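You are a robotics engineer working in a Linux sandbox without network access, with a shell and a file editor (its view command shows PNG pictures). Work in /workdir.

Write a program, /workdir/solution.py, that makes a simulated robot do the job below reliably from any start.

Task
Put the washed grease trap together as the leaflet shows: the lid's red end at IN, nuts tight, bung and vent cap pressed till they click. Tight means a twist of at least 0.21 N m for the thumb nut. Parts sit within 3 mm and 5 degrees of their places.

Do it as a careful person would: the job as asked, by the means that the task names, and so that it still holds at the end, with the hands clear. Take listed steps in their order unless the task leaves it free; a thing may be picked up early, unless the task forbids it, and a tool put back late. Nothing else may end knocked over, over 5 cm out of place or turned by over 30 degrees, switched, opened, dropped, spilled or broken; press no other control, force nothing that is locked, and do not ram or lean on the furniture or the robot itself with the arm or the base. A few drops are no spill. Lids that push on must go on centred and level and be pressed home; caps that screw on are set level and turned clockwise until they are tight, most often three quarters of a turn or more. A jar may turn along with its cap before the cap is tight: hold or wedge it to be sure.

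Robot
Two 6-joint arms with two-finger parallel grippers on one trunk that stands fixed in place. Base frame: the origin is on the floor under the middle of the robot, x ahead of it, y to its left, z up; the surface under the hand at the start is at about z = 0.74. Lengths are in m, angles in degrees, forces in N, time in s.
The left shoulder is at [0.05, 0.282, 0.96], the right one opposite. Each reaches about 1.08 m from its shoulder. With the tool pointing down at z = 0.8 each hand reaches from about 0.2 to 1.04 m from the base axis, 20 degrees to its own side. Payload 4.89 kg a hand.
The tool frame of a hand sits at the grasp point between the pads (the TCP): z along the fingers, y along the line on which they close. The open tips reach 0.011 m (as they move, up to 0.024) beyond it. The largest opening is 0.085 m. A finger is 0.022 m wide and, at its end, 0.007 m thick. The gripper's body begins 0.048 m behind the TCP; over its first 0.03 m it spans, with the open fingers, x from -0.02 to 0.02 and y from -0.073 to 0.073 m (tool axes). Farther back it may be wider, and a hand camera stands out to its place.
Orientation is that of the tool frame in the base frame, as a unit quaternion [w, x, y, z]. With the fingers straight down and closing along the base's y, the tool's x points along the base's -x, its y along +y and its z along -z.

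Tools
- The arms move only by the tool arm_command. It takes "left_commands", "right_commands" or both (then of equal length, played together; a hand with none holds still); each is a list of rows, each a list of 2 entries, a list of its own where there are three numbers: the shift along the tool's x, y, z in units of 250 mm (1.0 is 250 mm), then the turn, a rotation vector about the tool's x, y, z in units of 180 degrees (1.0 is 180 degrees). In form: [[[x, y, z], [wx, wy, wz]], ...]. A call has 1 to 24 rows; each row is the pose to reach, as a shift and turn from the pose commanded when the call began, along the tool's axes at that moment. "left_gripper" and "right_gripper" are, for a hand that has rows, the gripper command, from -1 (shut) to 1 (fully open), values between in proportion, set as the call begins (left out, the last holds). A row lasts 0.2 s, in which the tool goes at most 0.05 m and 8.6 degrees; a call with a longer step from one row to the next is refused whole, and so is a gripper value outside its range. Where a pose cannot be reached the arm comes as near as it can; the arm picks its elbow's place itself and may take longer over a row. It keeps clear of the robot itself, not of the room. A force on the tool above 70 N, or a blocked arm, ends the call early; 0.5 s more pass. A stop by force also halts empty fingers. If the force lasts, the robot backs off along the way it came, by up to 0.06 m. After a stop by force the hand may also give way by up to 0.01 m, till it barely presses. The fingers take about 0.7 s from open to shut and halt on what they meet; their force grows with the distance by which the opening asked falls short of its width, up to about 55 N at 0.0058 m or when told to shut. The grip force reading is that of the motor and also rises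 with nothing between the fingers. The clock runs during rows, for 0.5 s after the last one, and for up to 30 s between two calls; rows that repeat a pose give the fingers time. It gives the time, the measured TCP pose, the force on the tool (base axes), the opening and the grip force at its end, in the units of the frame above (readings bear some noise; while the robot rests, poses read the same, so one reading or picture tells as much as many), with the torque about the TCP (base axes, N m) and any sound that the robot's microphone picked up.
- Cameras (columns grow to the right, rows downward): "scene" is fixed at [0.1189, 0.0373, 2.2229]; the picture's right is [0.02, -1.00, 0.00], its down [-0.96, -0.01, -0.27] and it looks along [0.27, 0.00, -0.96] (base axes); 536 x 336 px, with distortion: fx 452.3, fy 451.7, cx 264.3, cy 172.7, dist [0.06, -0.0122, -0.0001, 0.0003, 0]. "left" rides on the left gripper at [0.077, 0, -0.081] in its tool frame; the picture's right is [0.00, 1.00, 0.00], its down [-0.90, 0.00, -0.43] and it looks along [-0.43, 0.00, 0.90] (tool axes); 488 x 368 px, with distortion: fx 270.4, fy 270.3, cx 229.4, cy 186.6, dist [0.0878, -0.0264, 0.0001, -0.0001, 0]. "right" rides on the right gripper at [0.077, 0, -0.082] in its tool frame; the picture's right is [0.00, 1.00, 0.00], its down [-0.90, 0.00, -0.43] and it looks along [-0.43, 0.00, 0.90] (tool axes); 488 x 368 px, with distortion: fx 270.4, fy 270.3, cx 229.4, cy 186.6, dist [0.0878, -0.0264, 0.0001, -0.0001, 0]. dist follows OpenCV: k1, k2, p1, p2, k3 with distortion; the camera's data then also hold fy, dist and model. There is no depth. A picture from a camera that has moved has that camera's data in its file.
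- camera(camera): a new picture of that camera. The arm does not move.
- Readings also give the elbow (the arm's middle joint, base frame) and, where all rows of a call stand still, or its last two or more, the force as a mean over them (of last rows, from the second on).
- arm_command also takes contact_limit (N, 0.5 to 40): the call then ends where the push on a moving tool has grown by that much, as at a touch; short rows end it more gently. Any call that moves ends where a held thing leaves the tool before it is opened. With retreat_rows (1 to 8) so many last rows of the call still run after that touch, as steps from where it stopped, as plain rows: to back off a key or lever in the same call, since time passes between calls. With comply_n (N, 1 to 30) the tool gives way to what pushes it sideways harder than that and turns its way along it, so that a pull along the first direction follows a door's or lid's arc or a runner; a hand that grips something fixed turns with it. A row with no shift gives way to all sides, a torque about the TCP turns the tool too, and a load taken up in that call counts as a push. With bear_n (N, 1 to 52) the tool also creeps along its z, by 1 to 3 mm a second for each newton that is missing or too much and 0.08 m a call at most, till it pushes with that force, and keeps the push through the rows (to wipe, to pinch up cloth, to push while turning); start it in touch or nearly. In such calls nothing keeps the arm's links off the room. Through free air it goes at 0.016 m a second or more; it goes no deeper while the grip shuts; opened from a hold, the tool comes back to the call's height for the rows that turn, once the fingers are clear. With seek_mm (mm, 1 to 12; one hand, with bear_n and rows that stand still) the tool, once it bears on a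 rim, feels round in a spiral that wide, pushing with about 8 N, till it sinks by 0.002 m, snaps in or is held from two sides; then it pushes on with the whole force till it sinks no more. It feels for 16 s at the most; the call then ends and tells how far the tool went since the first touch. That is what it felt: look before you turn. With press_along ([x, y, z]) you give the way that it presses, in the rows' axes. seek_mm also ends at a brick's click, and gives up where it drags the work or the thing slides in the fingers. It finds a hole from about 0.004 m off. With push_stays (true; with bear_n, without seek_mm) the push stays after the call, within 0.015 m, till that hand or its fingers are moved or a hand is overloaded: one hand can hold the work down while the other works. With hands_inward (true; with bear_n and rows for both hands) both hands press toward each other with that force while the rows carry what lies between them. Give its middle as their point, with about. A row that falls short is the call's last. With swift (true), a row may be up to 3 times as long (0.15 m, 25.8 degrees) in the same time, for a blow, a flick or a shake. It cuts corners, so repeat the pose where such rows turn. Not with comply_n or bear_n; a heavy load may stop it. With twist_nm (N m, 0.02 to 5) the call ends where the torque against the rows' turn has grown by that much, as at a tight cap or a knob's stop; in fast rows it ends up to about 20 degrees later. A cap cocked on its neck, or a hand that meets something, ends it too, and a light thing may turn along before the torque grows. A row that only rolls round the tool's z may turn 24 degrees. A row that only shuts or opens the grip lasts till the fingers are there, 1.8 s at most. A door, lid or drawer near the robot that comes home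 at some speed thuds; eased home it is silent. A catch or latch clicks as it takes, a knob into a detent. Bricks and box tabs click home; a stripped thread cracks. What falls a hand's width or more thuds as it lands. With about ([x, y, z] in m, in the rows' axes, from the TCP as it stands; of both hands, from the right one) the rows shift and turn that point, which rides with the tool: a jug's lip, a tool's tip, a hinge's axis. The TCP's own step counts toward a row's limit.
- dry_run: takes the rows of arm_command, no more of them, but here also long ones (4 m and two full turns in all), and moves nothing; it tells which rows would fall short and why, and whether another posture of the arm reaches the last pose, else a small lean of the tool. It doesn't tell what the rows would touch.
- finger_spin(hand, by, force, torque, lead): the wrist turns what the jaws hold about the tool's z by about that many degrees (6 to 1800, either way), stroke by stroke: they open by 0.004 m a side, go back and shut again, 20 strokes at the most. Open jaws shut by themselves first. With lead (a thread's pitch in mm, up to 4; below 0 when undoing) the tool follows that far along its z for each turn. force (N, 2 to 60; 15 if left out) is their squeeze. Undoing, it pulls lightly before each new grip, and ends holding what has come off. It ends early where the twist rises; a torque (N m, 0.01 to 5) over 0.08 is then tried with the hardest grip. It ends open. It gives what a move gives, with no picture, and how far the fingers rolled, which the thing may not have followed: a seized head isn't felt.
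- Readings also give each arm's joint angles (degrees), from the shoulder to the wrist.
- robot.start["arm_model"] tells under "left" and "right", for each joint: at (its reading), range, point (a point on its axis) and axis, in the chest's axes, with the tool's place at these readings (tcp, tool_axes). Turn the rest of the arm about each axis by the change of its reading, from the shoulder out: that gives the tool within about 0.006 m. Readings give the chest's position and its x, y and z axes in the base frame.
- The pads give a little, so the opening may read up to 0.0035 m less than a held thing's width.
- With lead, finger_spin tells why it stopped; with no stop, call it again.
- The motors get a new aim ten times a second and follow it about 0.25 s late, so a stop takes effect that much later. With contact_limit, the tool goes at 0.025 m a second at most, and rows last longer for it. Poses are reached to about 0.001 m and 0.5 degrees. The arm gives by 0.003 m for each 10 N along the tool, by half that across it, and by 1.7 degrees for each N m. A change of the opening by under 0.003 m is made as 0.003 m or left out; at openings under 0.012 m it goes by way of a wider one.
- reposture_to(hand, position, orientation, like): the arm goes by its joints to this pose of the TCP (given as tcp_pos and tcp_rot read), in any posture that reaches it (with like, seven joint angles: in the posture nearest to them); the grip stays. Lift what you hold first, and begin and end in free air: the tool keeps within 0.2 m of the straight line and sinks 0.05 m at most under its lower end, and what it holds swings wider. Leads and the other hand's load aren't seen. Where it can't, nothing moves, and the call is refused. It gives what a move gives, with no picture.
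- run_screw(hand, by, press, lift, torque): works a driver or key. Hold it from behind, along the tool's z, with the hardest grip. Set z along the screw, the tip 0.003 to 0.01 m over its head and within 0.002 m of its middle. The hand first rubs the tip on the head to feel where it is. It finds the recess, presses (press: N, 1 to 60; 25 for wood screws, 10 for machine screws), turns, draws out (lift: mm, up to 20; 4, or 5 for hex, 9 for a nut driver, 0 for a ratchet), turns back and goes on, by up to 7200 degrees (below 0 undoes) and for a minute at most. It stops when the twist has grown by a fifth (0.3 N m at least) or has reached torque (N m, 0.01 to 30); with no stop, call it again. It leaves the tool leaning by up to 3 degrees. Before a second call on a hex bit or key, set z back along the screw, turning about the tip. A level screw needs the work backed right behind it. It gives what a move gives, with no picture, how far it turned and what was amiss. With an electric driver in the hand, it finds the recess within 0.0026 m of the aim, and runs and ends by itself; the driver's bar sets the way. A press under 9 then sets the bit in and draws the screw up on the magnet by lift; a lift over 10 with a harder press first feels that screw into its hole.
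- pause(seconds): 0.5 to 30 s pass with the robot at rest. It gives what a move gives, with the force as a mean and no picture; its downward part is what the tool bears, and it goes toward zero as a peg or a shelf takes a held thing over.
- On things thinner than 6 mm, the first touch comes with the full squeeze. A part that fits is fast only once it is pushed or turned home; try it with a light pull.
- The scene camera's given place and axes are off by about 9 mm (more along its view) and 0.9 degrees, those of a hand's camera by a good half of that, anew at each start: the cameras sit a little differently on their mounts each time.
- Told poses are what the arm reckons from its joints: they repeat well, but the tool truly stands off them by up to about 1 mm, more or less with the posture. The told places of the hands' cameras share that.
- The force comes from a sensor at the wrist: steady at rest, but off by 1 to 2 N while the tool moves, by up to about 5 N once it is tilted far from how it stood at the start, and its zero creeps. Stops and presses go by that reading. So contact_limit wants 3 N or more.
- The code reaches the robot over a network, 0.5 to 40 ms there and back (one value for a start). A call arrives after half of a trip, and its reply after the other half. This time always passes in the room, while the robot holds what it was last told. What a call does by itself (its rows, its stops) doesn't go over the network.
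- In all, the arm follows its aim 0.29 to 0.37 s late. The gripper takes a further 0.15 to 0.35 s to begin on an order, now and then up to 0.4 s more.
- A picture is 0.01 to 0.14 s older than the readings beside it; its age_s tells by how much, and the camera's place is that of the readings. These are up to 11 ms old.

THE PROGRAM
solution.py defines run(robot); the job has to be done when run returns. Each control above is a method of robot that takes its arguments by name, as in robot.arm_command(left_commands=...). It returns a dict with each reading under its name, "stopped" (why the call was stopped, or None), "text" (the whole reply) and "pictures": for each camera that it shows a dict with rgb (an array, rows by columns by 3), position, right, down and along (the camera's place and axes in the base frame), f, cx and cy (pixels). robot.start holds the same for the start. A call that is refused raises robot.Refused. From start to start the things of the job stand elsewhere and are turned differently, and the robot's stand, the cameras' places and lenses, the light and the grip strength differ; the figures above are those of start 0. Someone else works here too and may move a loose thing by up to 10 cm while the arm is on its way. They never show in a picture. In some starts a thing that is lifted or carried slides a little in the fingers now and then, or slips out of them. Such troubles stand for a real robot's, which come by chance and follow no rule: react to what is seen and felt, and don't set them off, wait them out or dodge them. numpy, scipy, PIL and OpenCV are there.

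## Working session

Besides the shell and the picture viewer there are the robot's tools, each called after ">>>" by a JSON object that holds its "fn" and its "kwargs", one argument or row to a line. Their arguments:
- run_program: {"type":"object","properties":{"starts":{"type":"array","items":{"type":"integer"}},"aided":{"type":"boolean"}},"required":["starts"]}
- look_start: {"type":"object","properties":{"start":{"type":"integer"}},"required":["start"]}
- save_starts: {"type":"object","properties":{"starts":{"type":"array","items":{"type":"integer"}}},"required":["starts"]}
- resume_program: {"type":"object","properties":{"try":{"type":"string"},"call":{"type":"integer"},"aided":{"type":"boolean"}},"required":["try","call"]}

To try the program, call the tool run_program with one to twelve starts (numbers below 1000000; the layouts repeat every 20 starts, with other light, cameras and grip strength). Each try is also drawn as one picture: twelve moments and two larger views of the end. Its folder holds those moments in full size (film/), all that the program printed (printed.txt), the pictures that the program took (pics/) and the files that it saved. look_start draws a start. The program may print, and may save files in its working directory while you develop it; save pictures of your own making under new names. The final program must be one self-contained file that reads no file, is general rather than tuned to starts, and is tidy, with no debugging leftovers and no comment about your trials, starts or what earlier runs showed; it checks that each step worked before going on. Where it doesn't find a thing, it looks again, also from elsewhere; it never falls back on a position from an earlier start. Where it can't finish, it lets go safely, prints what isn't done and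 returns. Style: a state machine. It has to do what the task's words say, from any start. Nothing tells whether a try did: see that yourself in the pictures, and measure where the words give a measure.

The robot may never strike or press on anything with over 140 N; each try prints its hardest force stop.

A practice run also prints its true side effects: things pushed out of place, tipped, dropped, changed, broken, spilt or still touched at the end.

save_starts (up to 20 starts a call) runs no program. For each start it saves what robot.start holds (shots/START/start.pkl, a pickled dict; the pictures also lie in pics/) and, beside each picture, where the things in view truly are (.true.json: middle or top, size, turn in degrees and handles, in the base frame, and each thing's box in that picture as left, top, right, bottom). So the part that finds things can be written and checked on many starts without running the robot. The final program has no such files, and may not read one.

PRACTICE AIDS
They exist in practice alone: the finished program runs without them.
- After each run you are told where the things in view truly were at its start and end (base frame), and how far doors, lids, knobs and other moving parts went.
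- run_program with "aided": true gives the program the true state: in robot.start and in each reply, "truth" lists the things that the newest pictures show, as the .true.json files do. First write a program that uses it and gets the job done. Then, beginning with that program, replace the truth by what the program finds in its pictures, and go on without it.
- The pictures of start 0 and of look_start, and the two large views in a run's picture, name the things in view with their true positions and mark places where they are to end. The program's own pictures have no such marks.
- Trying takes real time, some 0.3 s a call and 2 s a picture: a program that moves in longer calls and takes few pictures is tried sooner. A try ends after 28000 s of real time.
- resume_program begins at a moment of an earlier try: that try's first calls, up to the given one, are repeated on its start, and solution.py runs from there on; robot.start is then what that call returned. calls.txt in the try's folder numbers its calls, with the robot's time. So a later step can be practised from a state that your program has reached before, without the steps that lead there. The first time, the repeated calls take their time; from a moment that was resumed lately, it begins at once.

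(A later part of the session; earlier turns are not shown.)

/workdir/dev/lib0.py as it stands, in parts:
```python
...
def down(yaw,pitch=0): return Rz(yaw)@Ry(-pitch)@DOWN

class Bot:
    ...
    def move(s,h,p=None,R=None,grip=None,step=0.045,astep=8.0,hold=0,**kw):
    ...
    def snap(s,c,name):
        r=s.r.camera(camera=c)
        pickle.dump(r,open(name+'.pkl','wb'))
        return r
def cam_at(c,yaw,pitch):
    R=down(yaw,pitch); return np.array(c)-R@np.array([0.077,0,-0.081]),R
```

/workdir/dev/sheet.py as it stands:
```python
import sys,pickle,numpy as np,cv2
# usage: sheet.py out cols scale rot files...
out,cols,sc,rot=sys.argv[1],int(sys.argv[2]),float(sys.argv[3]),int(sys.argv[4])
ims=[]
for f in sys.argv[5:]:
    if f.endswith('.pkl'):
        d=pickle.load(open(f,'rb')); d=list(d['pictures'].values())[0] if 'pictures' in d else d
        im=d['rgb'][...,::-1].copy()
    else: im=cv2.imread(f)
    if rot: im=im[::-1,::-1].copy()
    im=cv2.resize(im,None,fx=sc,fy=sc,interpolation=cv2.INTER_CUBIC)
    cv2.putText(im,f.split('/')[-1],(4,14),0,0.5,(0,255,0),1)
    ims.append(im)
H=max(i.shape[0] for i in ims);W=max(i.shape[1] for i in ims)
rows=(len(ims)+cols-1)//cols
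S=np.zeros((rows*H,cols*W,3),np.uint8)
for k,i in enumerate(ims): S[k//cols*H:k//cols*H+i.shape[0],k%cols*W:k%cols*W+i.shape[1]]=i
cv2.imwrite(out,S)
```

View /workdir/dev/a.png

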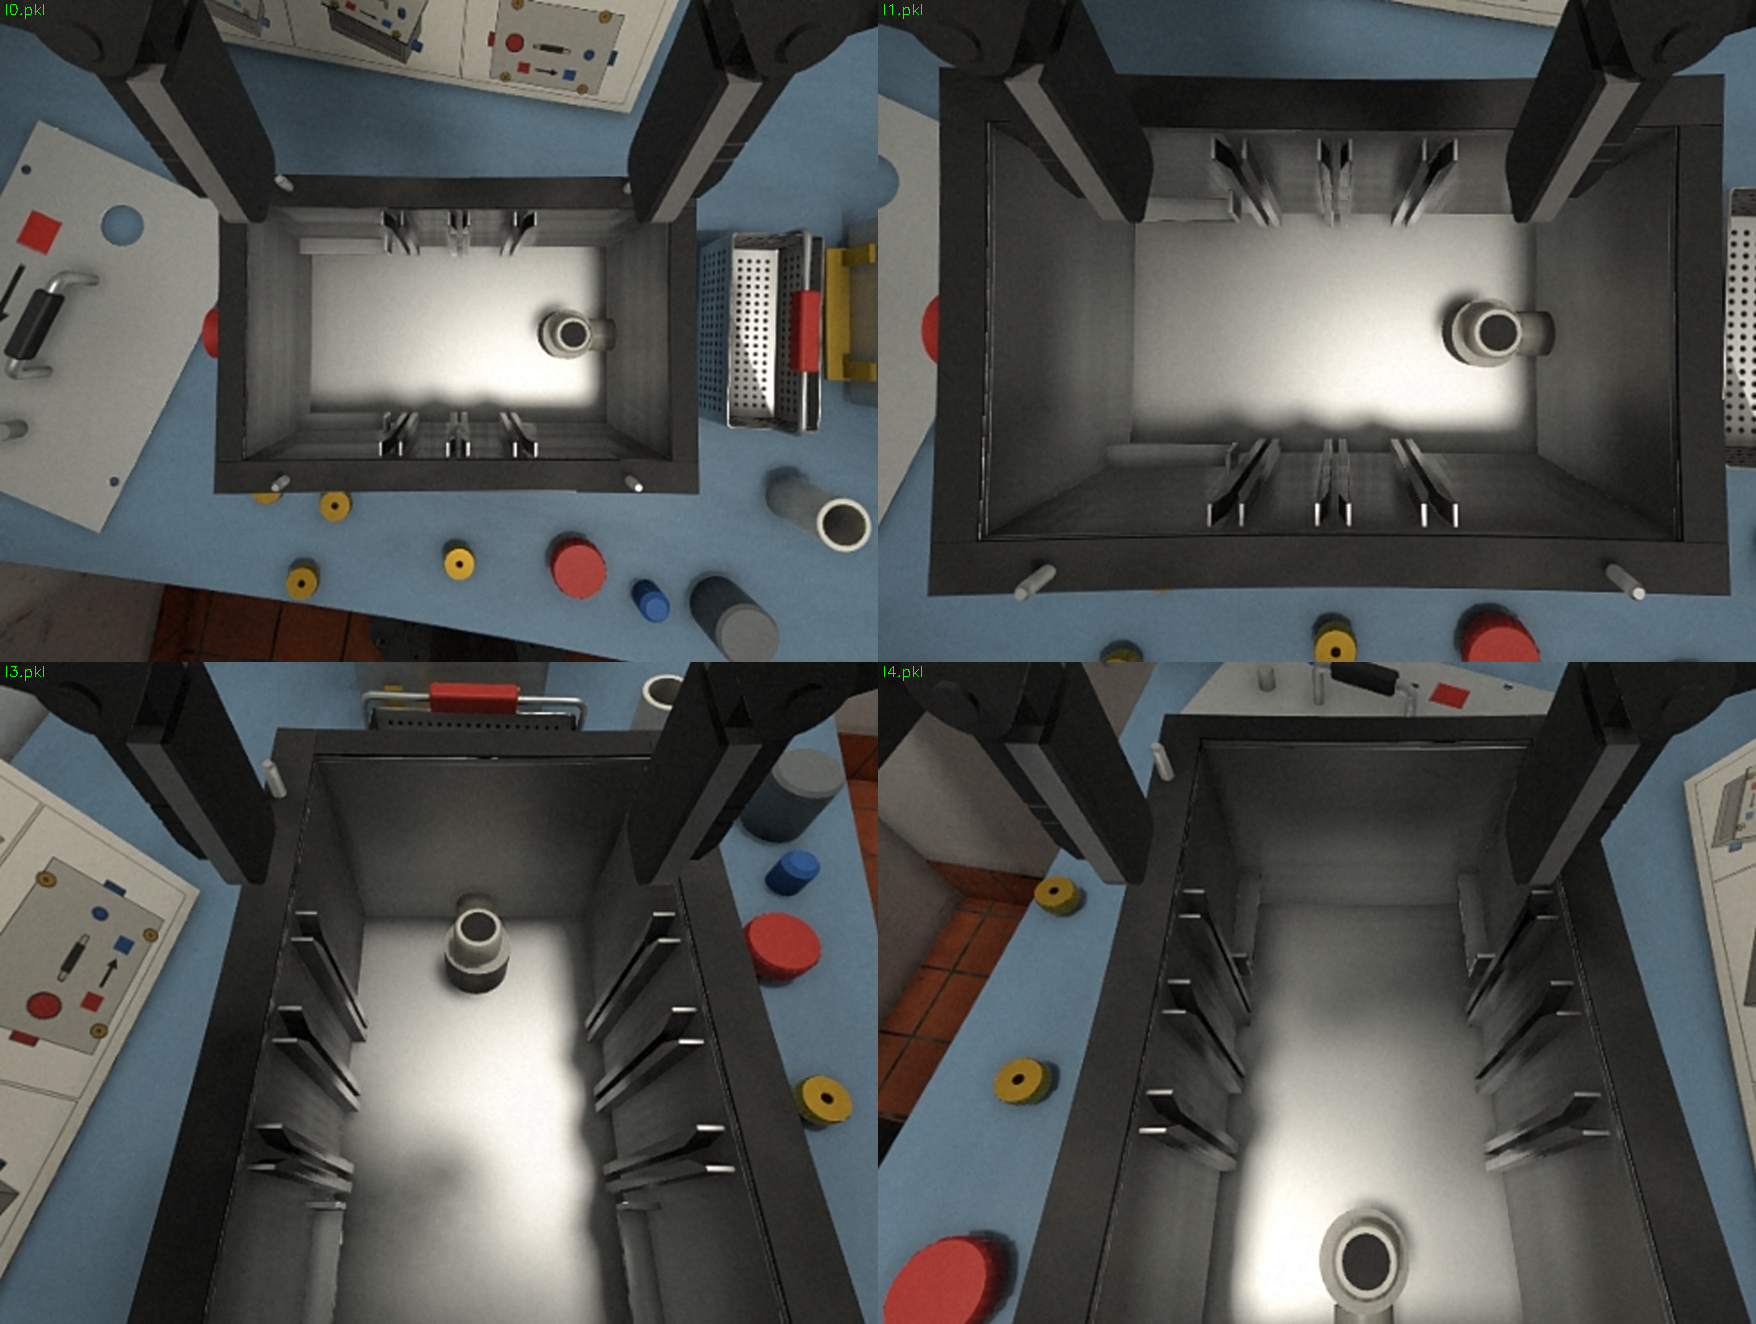

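View /workdir/dev/b.png

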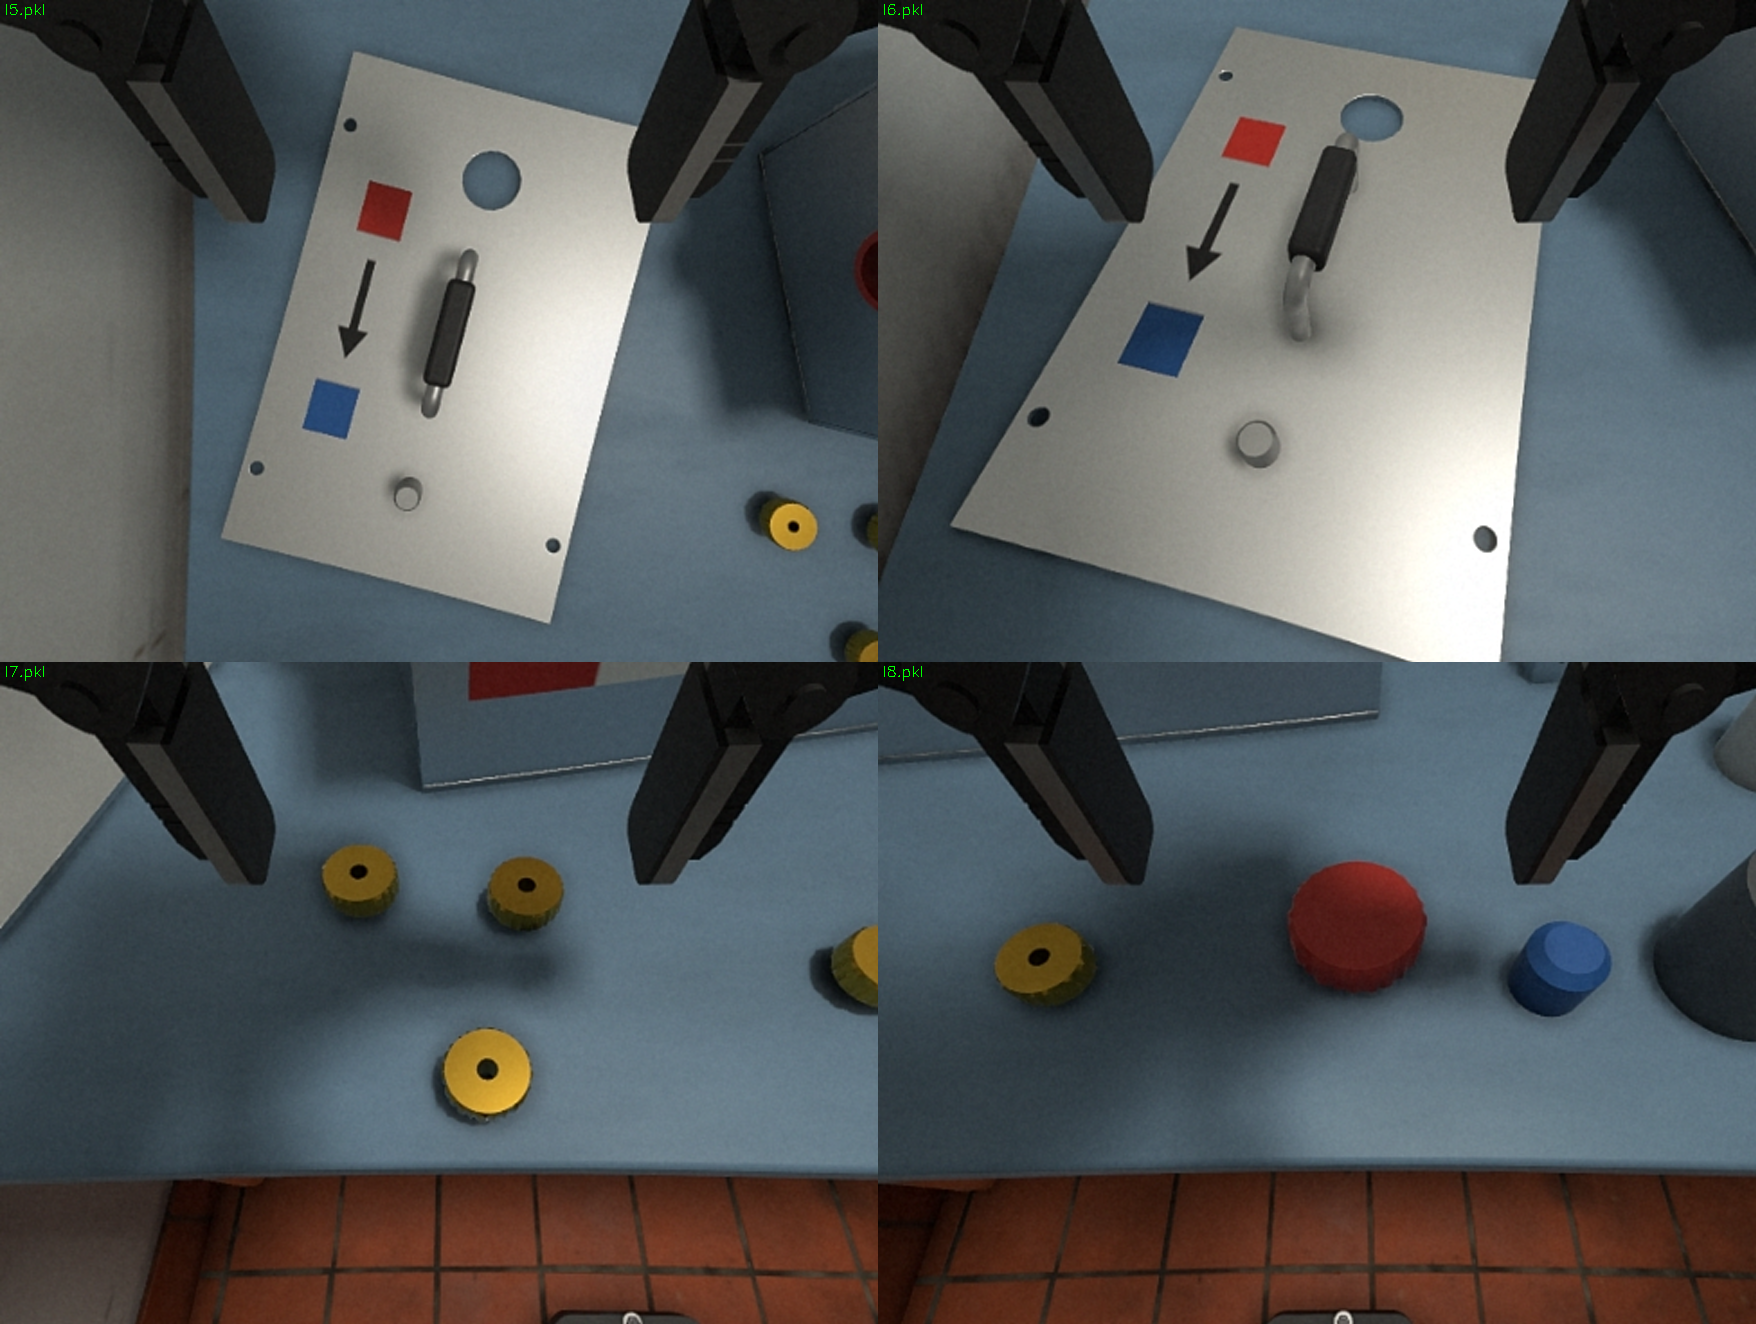

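View /workdir/dev/c.png

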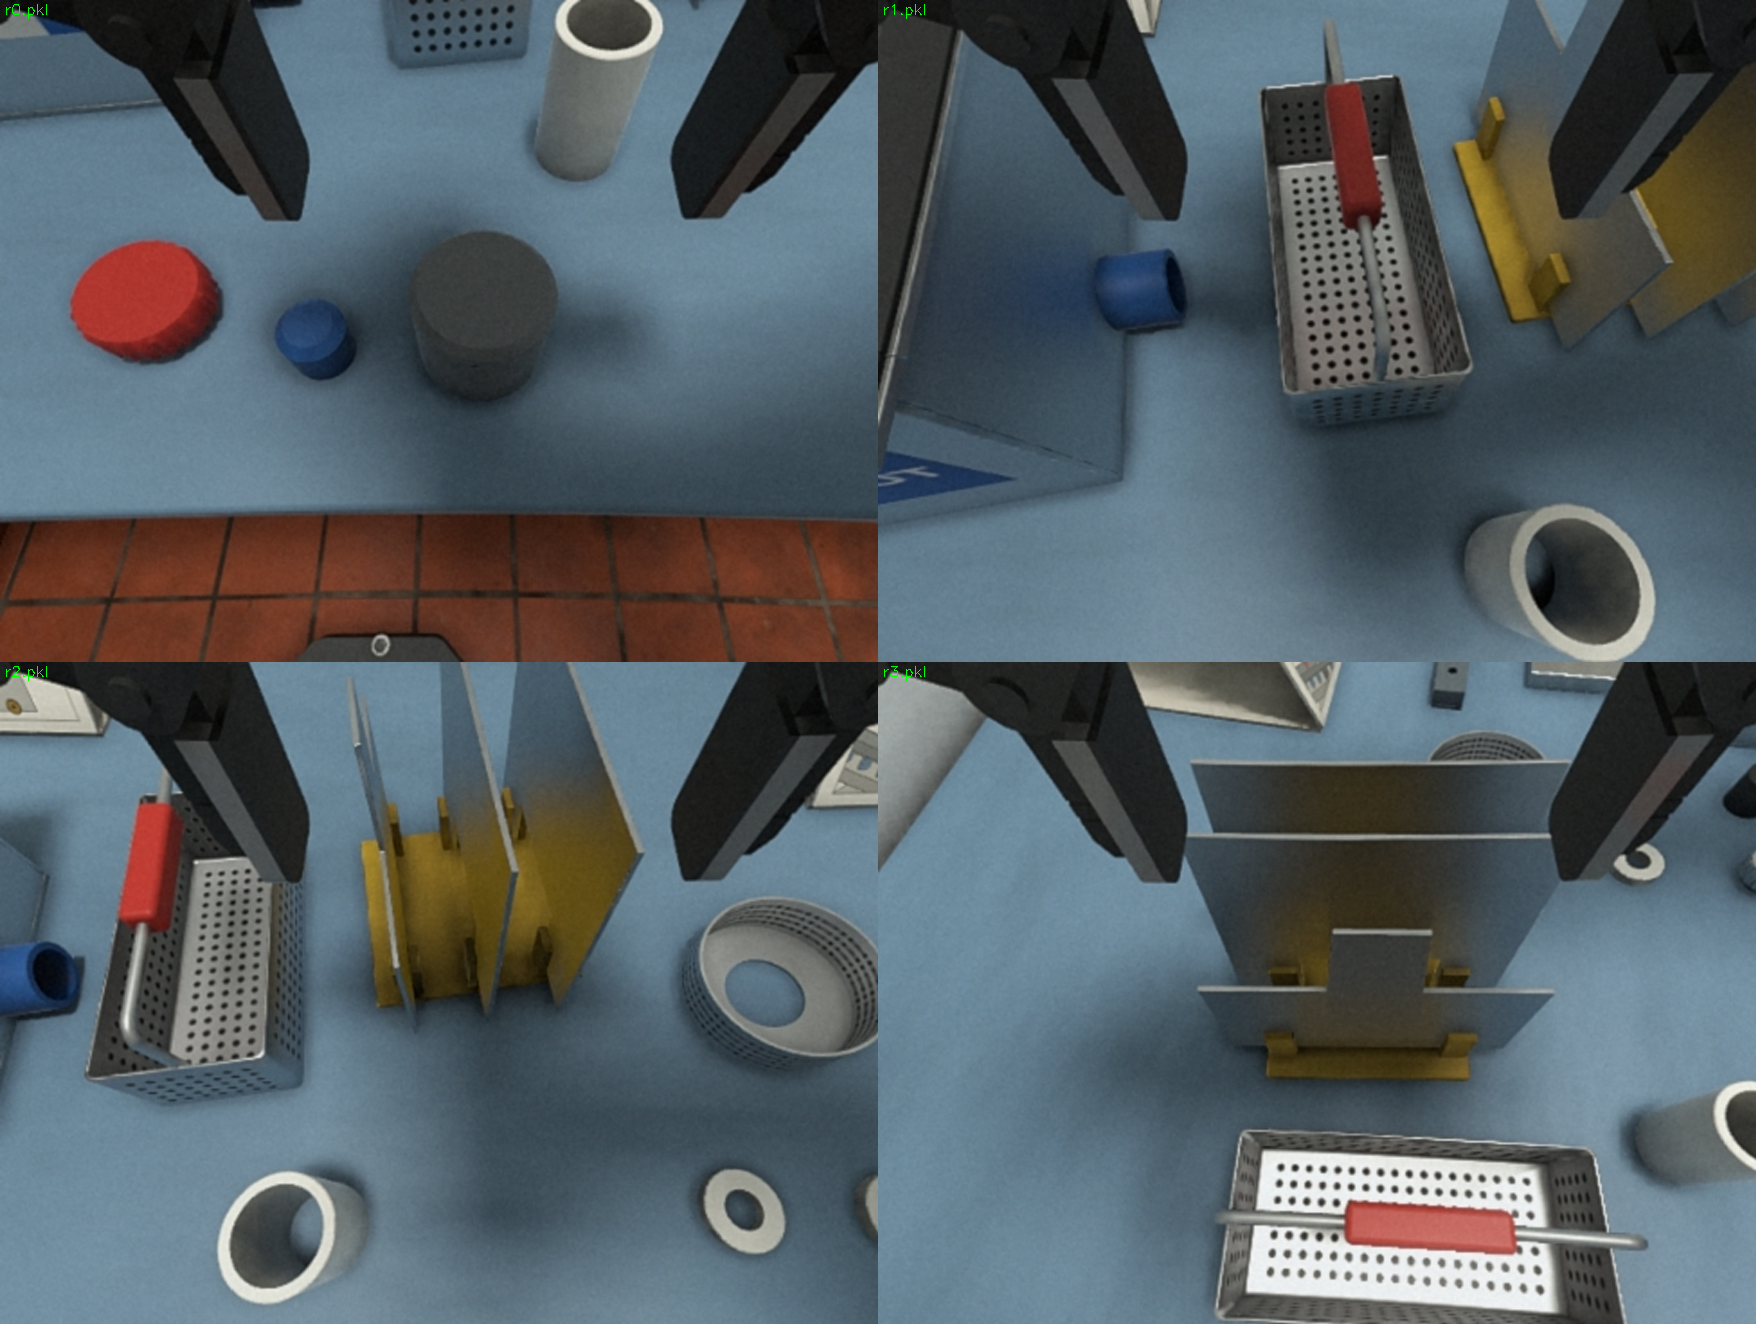

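```bash
cd /workdir
cat > dev/v0.py <<'E'
import pickle, numpy as np, cv2
from scipy.spatial.transform import Rotation as Rot
from scipy.optimize import least_squares
class View:
    def __init__(s,pic,corr=None):
        s.rgb=pic['rgb']; s.p0=np.array(pic['position']); 
        R=np.array([pic['right'],pic['down'],pic['along']]).T
        u,_,vt=np.linalg.svd(R); s.R0=u@vt
        s.f=np.array([pic['f'],pic.get('fy',pic['f'])]); s.c=np.array([pic['cx'],pic['cy']]); s.d=np.array(pic['dist'])
        s.corr=np.zeros(6) if corr is None else corr
        s.img=s.rgb.astype(np.float32)
    def pose(s,corr=None):
        c=s.corr if corr is None else corr
        return s.p0+s.R0@c[:3], s.R0@Rot.from_rotvec(c[3:6]).as_matrix()
    def project(s,P,corr=None):
        p,R=s.pose(corr); Q=(np.asarray(P)-p)@R
        x,y=Q[...,0]/Q[...,2],Q[...,1]/Q[...,2]; r2=x*x+y*y; k1,k2,p1,p2,k3=s.d
        g=1+r2*(k1+r2*(k2+r2*k3))
        return np.stack([x*g+2*p1*x*y+p2*(r2+2*x*x),y*g+p1*(r2+2*y*y)+2*p2*x*y],-1)*s.f+s.c
    def ray(s,uv):
        K=np.array([[s.f[0],0,s.c[0]],[0,s.f[1],s.c[1]],[0,0,1]])
        q=cv2.undistortPointsIter(np.array(uv,float).reshape(-1,1,2),K,s.d,None,None,(3,30,1e-9)).reshape(-1,2)
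        p,R=s.pose(); return p,np.c_[q,np.ones(len(q))]@R.T
    def at_z(s,uv,z):
        p,d=s.ray(uv); return p+d*((z-p[2])/d[:,2:3])
    def plane(s,o,ex,ey,nx,ny,res):
        a,b=np.meshgrid((np.arange(nx)-(nx-1)/2)*res,(np.arange(ny)-(ny-1)/2)*res)
        P=np.array(o)+a[...,None]*np.array(ex)+b[...,None]*np.array(ey)
        uv=s.project(P).astype(np.float32)
        return cv2.remap(s.rgb,uv[...,0],uv[...,1],cv2.INTER_CUBIC)
def load(f,corr=None):
    d=pickle.load(open(f,'rb')); return View(list(d['pictures'].values())[0],corr)
def tri(obs):
    A=np.zeros((3,3));b=np.zeros(3)
    for v,uv in obs:
        p,d=v.ray([uv]); d=d[0]/np.linalg.norm(d[0]); M=np.eye(3)-np.outer(d,d); A+=M;b+=M@p
    P=np.linalg.solve(A,b); return P,[np.round(v.project(P)-uv,1) for v,uv in obs]
def sheet_uv(x,y,sc=1.8):
    "pixel in a rotated 2-col sheet -> picture pixel"
    W,H=round(488*sc),round(368*sc); x%=W;y%=H
    return np.array([487-((x+.5)/sc-.5),367-((y+.5)/sc-.5)])
E
cat > dev/ba0.py <<'E'
import sys; sys.path.insert(0,'dev')
from v0 import *
D='runs/002_start0/'
def feats(names):
    V=[load(D+n+'.pkl') for n in names]
    sift=cv2.SIFT_create(contrastThreshold=0.01)
    F=[]
    for v in V:
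        g=cv2.cvtColor(v.rgb,cv2.COLOR_RGB2GRAY); F.append(sift.detectAndCompute(g,None))
    pairs=[]
    for i in range(len(V)):
        for j in range(i):
            m=cv2.BFMatcher().knnMatch(F[i][1],F[j][1],k=2)
            for a,b in m:
                if a.distance<0.7*b.distance:
                    ui,uj=np.array(F[i][0][a.queryIdx].pt)-.25,np.array(F[j][0][a.trainIdx].pt)-.25
                    if np.linalg.norm(ui-uj)<3: continue
                    P,r=tri([(V[i],ui),(V[j],uj)])
                    if np.abs(r).max()<12 and -0.05<P[2]<1.1: pairs.append((i,j,ui,uj))
    return V,pairs
for names in (['l%d'%i for i in range(9)]+['leaf%d'%i for i in range(6)],['r%d'%i for i in range(5)]):
    V,pairs=feats(names); print(len(pairs))
    I=np.array([p[0] for p in pairs]);J=np.array([p[1] for p in pairs])
    def cam_ray(v,u):
        p,d=v.ray([u]); return d[0]@v.R0
    a=np.array([cam_ray(V[p[0]],p[2]) for p in pairs]); b=np.array([cam_ray(V[p[1]],p[3]) for p in pairs])
    def res(c):
        ps=np.array([v.pose(c)[0] for v in V]);Rs=np.array([v.pose(c)[1] for v in V])
        da=np.einsum('nij,nj->ni',Rs[I],a);db=np.einsum('nij,nj->ni',Rs[J],b)
        t=ps[I]-ps[J]; n1=np.cross(t,da);n2=np.cross(t,db)
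        return np.r_[270*(n1*db).sum(1)/np.sqrt((n1**2).sum(1)+(n2**2).sum(1)),c[:3]/0.02]
    r=least_squares(res,np.zeros(6),loss='cauchy',f_scale=0.4,x_scale=0.01)
    print(r.x[:3]*1e3,np.degrees(r.x[3:]),np.median(abs(r.fun)),np.sqrt(np.diag(np.linalg.inv(r.jac.T@r.jac)))*0.4e3)
    import collections; print(collections.Counter(zip(I[abs(r.fun[:-3])<.6].tolist(),J[abs(r.fun[:-3])<.6].tolist())))
E
python3 dev/ba0.py
```

```text
1451
[-1.46846383 -2.61378896 -0.06097598] [-0.53141378 -0.40077826  0.1739321 ] 0.2115458898058117 [0.26120617 0.31050053 0.22649825 0.59669269 0.37538128 0.10827603]
Counter({(13, 10): 122, (13, 12): 121, (10, 9): 111, (11, 10): 89, (14, 9): 81, (14, 13): 78, (12, 11): 63, (13, 9): 63, (14, 10): 58, (12, 10): 57, (13, 11): 54, (11, 9): 35, (14, 12): 32, (8, 7): 23, (1, 0): 17, (3, 0): 17, (14, 11): 16, (2, 0): 11, (12, 9): 11, (14, 2): 11, (6, 5): 9, (5, 0): 7, (6, 0): 7, (13, 0): 7, (13, 2): 7, (12, 0): 6, (4, 1): 5, (14, 0): 5, (12, 3): 4, (4, 3): 3, (3, 1): 2, (3, 2): 2, (8, 3): 2, (8, 4): 2, (6, 4): 1, (9, 0): 1, (9, 8): 1, (14, 4): 1})
94
[0.57702404 0.48143874 0.17616224] [-0.4943279   0.54344905  1.00789968] 3.3535456642295878 [0.32213739 3.52210852 7.24041795 3.8606183  1.07781387 1.61934808]
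Counter({(3, 0): 5, (4, 2): 5, (3, 1): 4, (3, 2): 2, (2, 1): 1, (4, 3): 1})
```

```bash
cd /workdir && cat > dev/g0.py <<'E'
import sys; sys.path.insert(0,'dev')
from v0 import *
D='runs/002_start0/'
cL=np.r_[np.array([-1.468,-2.614,-0.061])*1e-3,np.radians([-0.5314,-0.4008,0.1739])]
V={n:load(D+n+'.pkl',cL) for n in ['l%d'%i for i in range(9)]}
def Rz(d): return Rot.from_euler('z',d,degrees=True).as_matrix()
T=np.array([0.61,0.131,0.74]);RT=Rz(-80)
def t(name,o,T=T,RT=RT):
    P,r=tri([(V[k],sheet_uv(*u)) for k,u in o.items()]); print(name,np.round((P-T)@RT*1e3,1),r)
if __name__=='__main__':
  t('rim',dict(l0=(215,493),l1=(928,596)))
  t('rim',dict(l0=(699,494),l1=(1731,594)))
  t('rim far out',dict(l1=(1725,74),l3=(276,728)))
  t('rim far in',dict(l1=(939,68)  ,l0=(219,176)))
  t('stud',dict(l0=(638,487),l1=(1638,594)))
  t('stud',dict(l0=(275,487),l1=(1020,594),l4=(1156,748)))
  t('stub',dict(l0=(573,333),l1=(1498,332),l3=(478,928),l4=(1365,1262)))
  t('collar',dict(l0=(566,334),l1=(1486,333),l3=(477,956),l4=(1364,1260)))
  t('guide',dict(l1=(1455,513),l3=(664,917),l4=(1153,1131)))
  t('guide',dict(l1=(1424,513),l3=(668,941),l4=(1160,1094)))
  t('guide',dict(l1=(1348,514),l3=(684,1013),l4=(1175,1010)))
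  t('guide',dict(l1=(1318,514),l3=(692,1041),l4=(1180,984)))
  t('guide',dict(l1=(1242,514),l3=(710,1129),l4=(1190,917)))
  t('guide',dict(l1=(1211,514),l3=(720,1169),l4=(1195,892)))
  t('floor corner',dict(l1=(1537,212),l3=(363,919)))
  t('floor corner',dict(l0=(311,413),l1=(1130,443),l4=(1257,905)))
  t('ledge end',dict(l1=(1108,462),l4=(1262,875)))
  t('ledge stop',dict(l1=(1234,443),l4=(1252,956),l3=(606,1206)))
  t('inner',dict(l1=(984,538),l4=(1204,743)))
  L=np.array([.559,.474,.74]);RL=Rz(165)
  for n,a,b in [('corner',(354,51),(1236,27)),('corner',(221,538),(950,525)),('hole',(350,125),(1226,75)),('hole',(257,468),(1038,416)),('hole',(553,546),(1485,539)),('bung',(492,180),(1372,117)),('vent top',(407,498),(1257,441)),('red',(385,211),(1254,141)),('blue',(331,408),(1161,339)),('grip',(437,383),(1306,250)),('grip',(462,283),(1340,149))]:
    t('lid '+n,dict(l5=a,l6=b),L,RL)
E
python3 dev/g0.py
```

```text
rim [-153.4  -99.8  143.2] [array([0.1, 0.2]), array([-0.2, -0.4])]
rim [ 152.7 -102.7  140.8] [array([-0.2,  0.4]), array([ 0.4, -0.6])]
rim far out [155.7 102.1 139.6] [array([-0.1,  0.4]), array([-0.3, -0.1])]
rim far in [-151.4  100.4  144.8] [array([ 0.6, -0.8]), array([-0.3,  0.5])]
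stud [108.2 -94.3 158.1] [array([ 0.1, -0.1]), array([-0.2,  0.2])]
stud [-112.3  -93.9  155.4] [array([ 0.2, -0.3]), array([-0.8,  0.2]), array([-0.3,  0.2])]
stub [95.1 -0.4 52. ] [array([-0.1, -0.3]), array([ 0.3, -0.2]), array([-0.,  0.]), array([-0.8, -0.1])]
collar [97.  -0.6 15.8] [array([-0.,  0.]), array([2. , 0.1]), array([0.3, 1. ]), array([ 0.6, -1.3])]
guide [ 50.7 -78.2 129. ] [array([ 0. , -0.8]), array([0.2, 0.1]), array([-0.7, -0.1])]
guide [ 37.7 -77.6 129.9] [array([-0.4, -0.4]), array([-0.3, -0.2]), array([-0.8,  0.1])]
guide [  4.9 -77.5 130.3] [array([0.5, 0.2]), array([-0.3,  0.3]), array([-0.2, -0.3])]
guide [ -7.2 -77.6 130.3] [array([-0.4, -0. ]), array([ 0.3, -0.3]), array([0.3, 0.3])]
guide [-39.5 -77.2 130.1] [array([ 0. , -0.1]), array([-0.5, -0. ]), array([-0.4, -0.1])]
guide [-52.5 -76.8 130.6] [array([ 0.2, -0.1]), array([0. , 0.2]), array([-0.1, -0.1])]
floor corner [143.8  86.1 -11. ] [array([-0. ,  0.1]), array([-0.1, -0. ])]
floor corner [-138.8  -74.2    1.5] [array([ 0.5, -0.8]), array([-1.1,  0.2]), array([-0.8,  0.3])]
ledge end [-131.5  -69.7   47.7] [array([-1.7,  5.5]), array([4.5, 1.4])]
ledge stop [-61.  -62.   55.2] [array([1.8, 1.9]), array([-2.4, -1.5]), array([-5.6,  0.9])]
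inner [-137.   -80.1  139.1] [array([-0.1,  0.5]), array([0.4, 0.1])]
lid corner [-153.8 -103.7    3. ] [array([ 0.2, -0. ]), array([-0.2, -0. ])]
lid corner [ 155.1 -102.7    4. ] [array([ 0.2, -0.1]), array([-0.5,  0.1])]
lid hole [-109.1  -94.4    3.8] [array([-0.1,  0. ]), array([0.1, 0. ])]
lid hole [110.4 -94.    4.1] [array([ 0.3, -0.1]), array([-0.5,  0.1])]
lid hole [110.5  93.4   3.7] [array([0.2, 0.1]), array([-0.4, -0.1])]
lid bung [-99.6  -0.3   3.6] [array([0.2, 0. ]), array([-0.2,  0. ])]
lid vent top [100.8  -0.2  18.1] [array([-0.,  0.]), array([ 0.1, -0. ])]
lid red [-63.2 -60.5   3.7] [array([ 0.3, -0. ]), array([-0.3, -0. ])]
lid blue [ 64.7 -61.    3.1] [array([ 0.3, -0.1]), array([-0.5,  0. ])]
lid grip [28.4 -0.1 46.7] [array([ 0.1, -0. ]), array([-0.2, -0. ])]
lid grip [-27.4  -0.8  46.8] [array([ 0.1, -0. ]), array([-0.1, -0. ])]
```

```bash
cd /workdir && cat dev/lib0.py > solution.py; cat >> solution.py <<'E'

def run(robot):
    import time
    b=Bot(robot)
    T={}
    for t in robot.start['truth']: T.setdefault(t['name'],[]).append(t)
    tank=np.array(T['grease trap tank'][0]['centre']); lid=np.array(T['grease trap lid'][0]['centre'])
    def brief(r,h='left'): print(r.get('t'),r[h+'_tcp_pos'],r[h+'_tcp_rot'],r[h+'_contact_force'],r[h+'_joint angles'])
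    brief(b.move('left',[0.5,0.35,1.15]))
    for k in range(3):
        r=b.snap('left',f's{k}'); p=r['pictures']['left']; print(p['position'],p['along'],p['age_s'])
        brief(robot.pause(seconds=0.5))
    d=robot.dry_run(left_commands=[[[0,0,0.2],[0,0,0]],[[0,-1.5,0.2],[0,0,0]],[[-2,-1.5,0.2],[0,0,0]],[[1.2,-2,1.4],[0,0,0]]])
    print(d['text']); print({k:v for k,v in d.items() if k not in('text','truth')})
    # wall
    for i,(x,yaw) in enumerate([(0.4,90),(0.5,90),(0.6,80)]):
        b.move('left',[x,0.38,1.1],down(yaw,35),hold=2); b.snap('left',f'wall{i}')
    # each hand looks at the other
    b.move('left',[0.5,0.3,1.12],down(0))
    b.move('right',[0.5,-0.08,1.15],down(0))
    for i,(yaw,g) in enumerate([(0,1),(90,1),(90,0),(90,-1)]):
        b.move('left',[0.5,0.25,1.12],down(yaw),grip=g,hold=4)
        if i==0:
            p,R=cam_at((0.5,-0.08,1.18),90,60); brief(b.move('right',p,R,hold=2),'right')
        b.snap('right',f'grip{i}')
    b.move('right',[0.5,-0.2,1.15],down(0))
    for i,g in enumerate([-1,-0.6,-0.3,0.1,1]):
        r=b.move('left',grip=g,hold=6); print(g,r['left_width'],r['left_grasp_force']); b.snap('left',f'f{i}')
E
```

```text
(no output)
```

>>> {"fn": "run_program", "kwargs": {
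  "starts": [8],
  "aided": true
}}

```text
start 8: the program ran to its end; ended at 46 s after 36 calls; force stops 0; side effects: none; picture: runs/003_start8/film.png
truly, at the start (base frame, m): grease trap tank middle [0.473, 0.267, 0.819], turned -93.0 degrees; baffle plate middle [0.549, -0.168, 0.811], turned -111.0 degrees; weir plate middle [0.564, -0.129, 0.811], turned -111.0 degrees; baffle plate middle [0.535, -0.206, 0.811], turned -111.0 degrees; scrap basket middle [0.491, 0.005, 0.787], turned 104.0 degrees; standpipe middle [0.338, -0.206, 0.772], turned 87.0 degrees; pipe hood middle [0.286, -0.107, 0.764], turned -4.0 degrees; grease trap lid middle [0.393, 0.603, 0.764], turned 1.0 degrees; thumb nut middle [0.271, 0.388, 0.748], turned 153.0 degrees; thumb nut middle [0.321, 0.218, 0.748], turned 27.0 degrees; thumb nut middle [0.254, 0.267, 0.748], turned 180.0 degrees; thumb nut middle [0.319, 0.159, 0.748], turned -178.0 degrees; inspection bung middle [0.286, 0.1, 0.75], turned 82.0 degrees; vent cap middle [0.239, 0.163, 0.752], turned -166.0 degrees; baffle holder middle [0.55, -0.167, 0.758], turned -111.0 degrees; grease trap leaflet middle [0.733, 0.19, 0.873], turned -85.0 degrees
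truly, at the end (base frame, m): grease trap tank middle [0.473, 0.267, 0.819], turned -93.0 degrees; baffle plate middle [0.549, -0.168, 0.811], turned -111.0 degrees; weir plate middle [0.564, -0.129, 0.811], turned -111.0 degrees; baffle plate middle [0.535, -0.206, 0.811], turned -111.0 degrees; scrap basket middle [0.491, 0.005, 0.787], turned 104.0 degrees; standpipe middle [0.338, -0.206, 0.772], turned 87.0 degrees; pipe hood middle [0.286, -0.107, 0.764], turned -4.0 degrees; grease trap lid middle [0.393, 0.603, 0.764], turned 1.0 degrees; thumb nut middle [0.271, 0.388, 0.748], turned 153.0 degrees; thumb nut middle [0.321, 0.218, 0.748], turned 27.0 degrees; thumb nut middle [0.254, 0.267, 0.748], turned 180.0 degrees; thumb nut middle [0.319, 0.159, 0.748], turned -178.0 degrees; inspection bung middle [0.286, 0.1, 0.75], turned 82.0 degrees; vent cap middle [0.239, 0.163, 0.752], turned -166.0 degrees; grease trap leaflet middle [0.733, 0.19, 0.873], turned -85.0 degrees; baffle holder middle [0.55, -0.167, 0.758], turned -111.0 degrees
1.7 [0.4998, 0.3502, 1.1499] [0.001, 0.0, 1.0, 0.001] [1.0, -0.5, 0.1] [-8.4, -9.2, 0.0, 97.4, 88.3, 90.1, -8.4]
[0.4227 0.3506 1.2315] [ 0.4319  0.0027 -0.9019] 0.041
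2.7 [0.5001, 0.3503, 1.15] [0.0, 0.0, 1.0, 0.0] [0.5, 0.1, -0.3] [-8.5, -9.1, 0.0, 97.3, 88.2, 90.0, -8.5]
[0.4232 0.3509 1.2316] [ 4.303e-01  8.000e-04 -9.027e-01] 0.03
3.8 [0.5001, 0.3503, 1.15] [0.0, 0.0, 1.0, 0.0] [0.3, 0.1, -0.4] [-8.5, -9.1, 0.0, 97.3, 88.2, 90.0, -8.5]
[0.4232 0.3509 1.2316] [ 4.304e-01  8.000e-04 -9.027e-01] 0.03
4.8 [0.5001, 0.3503, 1.15] [0.0, 0.0, 1.0, 0.0] [0.3, 0.0, -0.3] [-8.5, -9.1, 0.0, 97.3, 88.2, 90.0, -8.5]
left hand would fall short: row 3, 4 (row 3: joint 3 at its end (1 is at the shoulder); short by 0.234 m and 0.0 degrees; another posture of the arm reaches the last pose)
{'stopped': None, 'left hand would fall short': 'row 3, 4 (row 3: joint 3 at its end (1 is at the shoulder); short by 0.234 m and 0.0 degrees; another posture of the arm reaches the last pose)', 'pictures': {}}
21.4 [0.5001, 0.0283, 1.2061] [0.354, -0.611, 0.614, 0.352] [-1.3, -0.1, 1.2] [13.0, 1.1, 0.0, 102.9, 125.6, 32.6, -64.7]
-1 0.0 42.9
-0.6 0.0167 0.1
-0.3 0.0299 0.0
0.1 0.0469 0.1
1 0.0847 0.1
```

```bash
cd /workdir; d=$(ls -d runs/* | tail -1); echo $d; cut -c1-900 $d/printed.txt; cd $d; python3 ../../dev/sheet.py ../../dev/a.png 3 1.2 1 grip0.pkl grip1.pkl grip2.pkl grip3.pkl wall1.pkl f0.pkl f2.pkl f3.pkl f4.pkl
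```

```text
runs/003_start8
1.7 [0.4998, 0.3502, 1.1499] [0.001, 0.0, 1.0, 0.001] [1.0, -0.5, 0.1] [-8.4, -9.2, 0.0, 97.4, 88.3, 90.1, -8.4]
[0.4227 0.3506 1.2315] [ 0.4319  0.0027 -0.9019] 0.041
2.7 [0.5001, 0.3503, 1.15] [0.0, 0.0, 1.0, 0.0] [0.5, 0.1, -0.3] [-8.5, -9.1, 0.0, 97.3, 88.2, 90.0, -8.5]
[0.4232 0.3509 1.2316] [ 4.303e-01  8.000e-04 -9.027e-01] 0.03
3.8 [0.5001, 0.3503, 1.15] [0.0, 0.0, 1.0, 0.0] [0.3, 0.1, -0.4] [-8.5, -9.1, 0.0, 97.3, 88.2, 90.0, -8.5]
[0.4232 0.3509 1.2316] [ 4.304e-01  8.000e-04 -9.027e-01] 0.03
4.8 [0.5001, 0.3503, 1.15] [0.0, 0.0, 1.0, 0.0] [0.3, 0.0, -0.3] [-8.5, -9.1, 0.0, 97.3, 88.2, 90.0, -8.5]
left hand would fall short: row 3, 4 (row 3: joint 3 at its end (1 is at the shoulder); short by 0.234 m and 0.0 degrees; another posture of the arm reaches the last pose)
{'stopped': None, 'left hand would fall short': 'row 3, 4 (row 3: joint 3 at its end (1 is at the shoulder); short by 0.234 m and 0.0 degrees; another posture of the arm reaches the last pose)', 'pictures': {}}
21.4 [0.5001, 0.0283, 1.2061] [0.354, -0.611, 0.614, 0.352] [-1.3, -0.1, 1.2] [13.0, 1.1, 0.0, 102.9, 125.6, 32.6, -64.7]
-1 0.0 42.9
-0.6 0.0167 0.1
-0.3 0.0299 0.0
0.1 0.0469 0.1
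1 0.0847 0.1
```

View /workdir/dev/a.png

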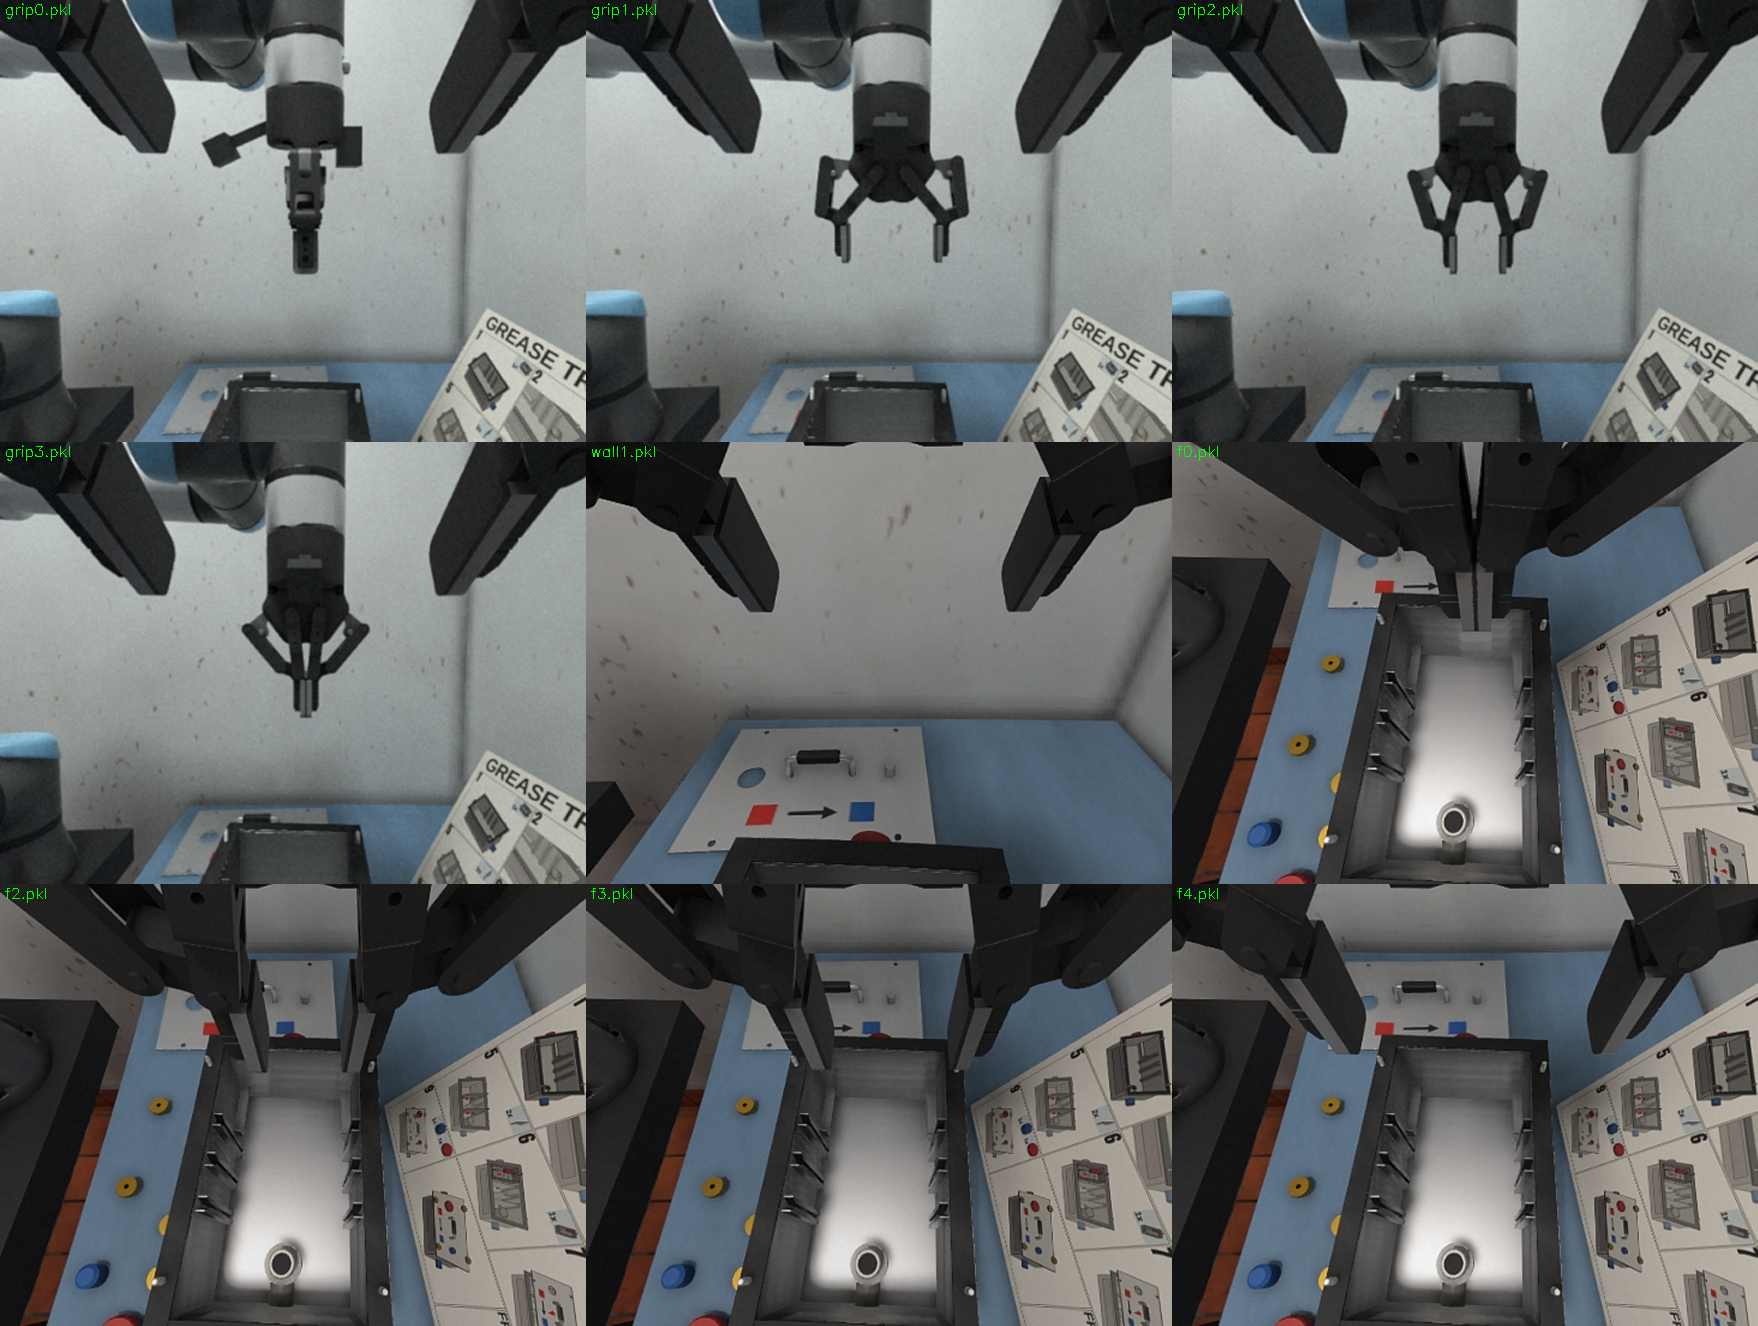

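```bash
cd /workdir && cat > dev/g1.py <<'E'
import sys; sys.path.insert(0,'dev')
from v0 import *
D='runs/003_start8/'
ims=[]
for n in ['grip0','grip1','grip2','grip3']:
    v=load(D+n+'.pkl'); im=v.plane((0.5,0.25,1.12+0.1),(1,0,0),(0,0,-1),400,600,0.0005)
    im=(255*(im/255.)**0.6).astype(np.uint8)
    for k in range(-100,101,20): cv2.line(im,(200+2*k,0),(200+2*k,600),(255,0,0) if k else (0,255,0),1)
    for k in range(-40,251,20): cv2.line(im,(0,500-2*k),(400,500-2*k),(255,0,0) if k else (0,255,0),1)
    ims.append(im)
cv2.imwrite('dev/a.png',np.hstack(ims)[...,::-1])
V=[load(D+f'wall{i}.pkl') for i in range(3)]
sift=cv2.SIFT_create(contrastThreshold=0.005)
F=[sift.detectAndCompute(cv2.cvtColor(v.rgb,cv2.COLOR_RGB2GRAY),None) for v in V]
for a,b in cv2.BFMatcher().knnMatch(F[0][1],F[1][1],k=2):
    if a.distance<0.7*b.distance:
        P,r=tri([(V[0],np.array(F[0][0][a.queryIdx].pt)),(V[1],np.array(F[1][0][a.trainIdx].pt))])
        if abs(np.array(r)).max()<1 and P[1]>0.72 and P[1]<2: print(P.round(3),end=' ')
print(V[1].at_z([[487-(730-586)/1.2,367-(720-442)/1.2],[487-(1116-586)/1.2,367-(722-442)/1.2]],0.74))
E
python3 dev/g1.py
```

```text
[0.52  0.753 1.072] [0.522 0.752 1.006] [0.505 0.752 1.072] [0.502 0.753 1.06 ] [0.496 0.752 1.066] [0.49  0.749 1.063] [0.354 0.754 1.097] [0.236 0.756 0.75 ] [0.226 0.754 0.731] [0.221 0.751 0.751] [0.053 0.752 0.753] [0.073 0.754 0.868] [-0.004  0.756  0.655] [0.041 0.767 0.837] [0.018 0.755 0.804] [0.02  0.756 0.839] [[0.21200734 0.72587304 0.74      ]
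 [0.88556478 0.7228166  0.74      ]]
```

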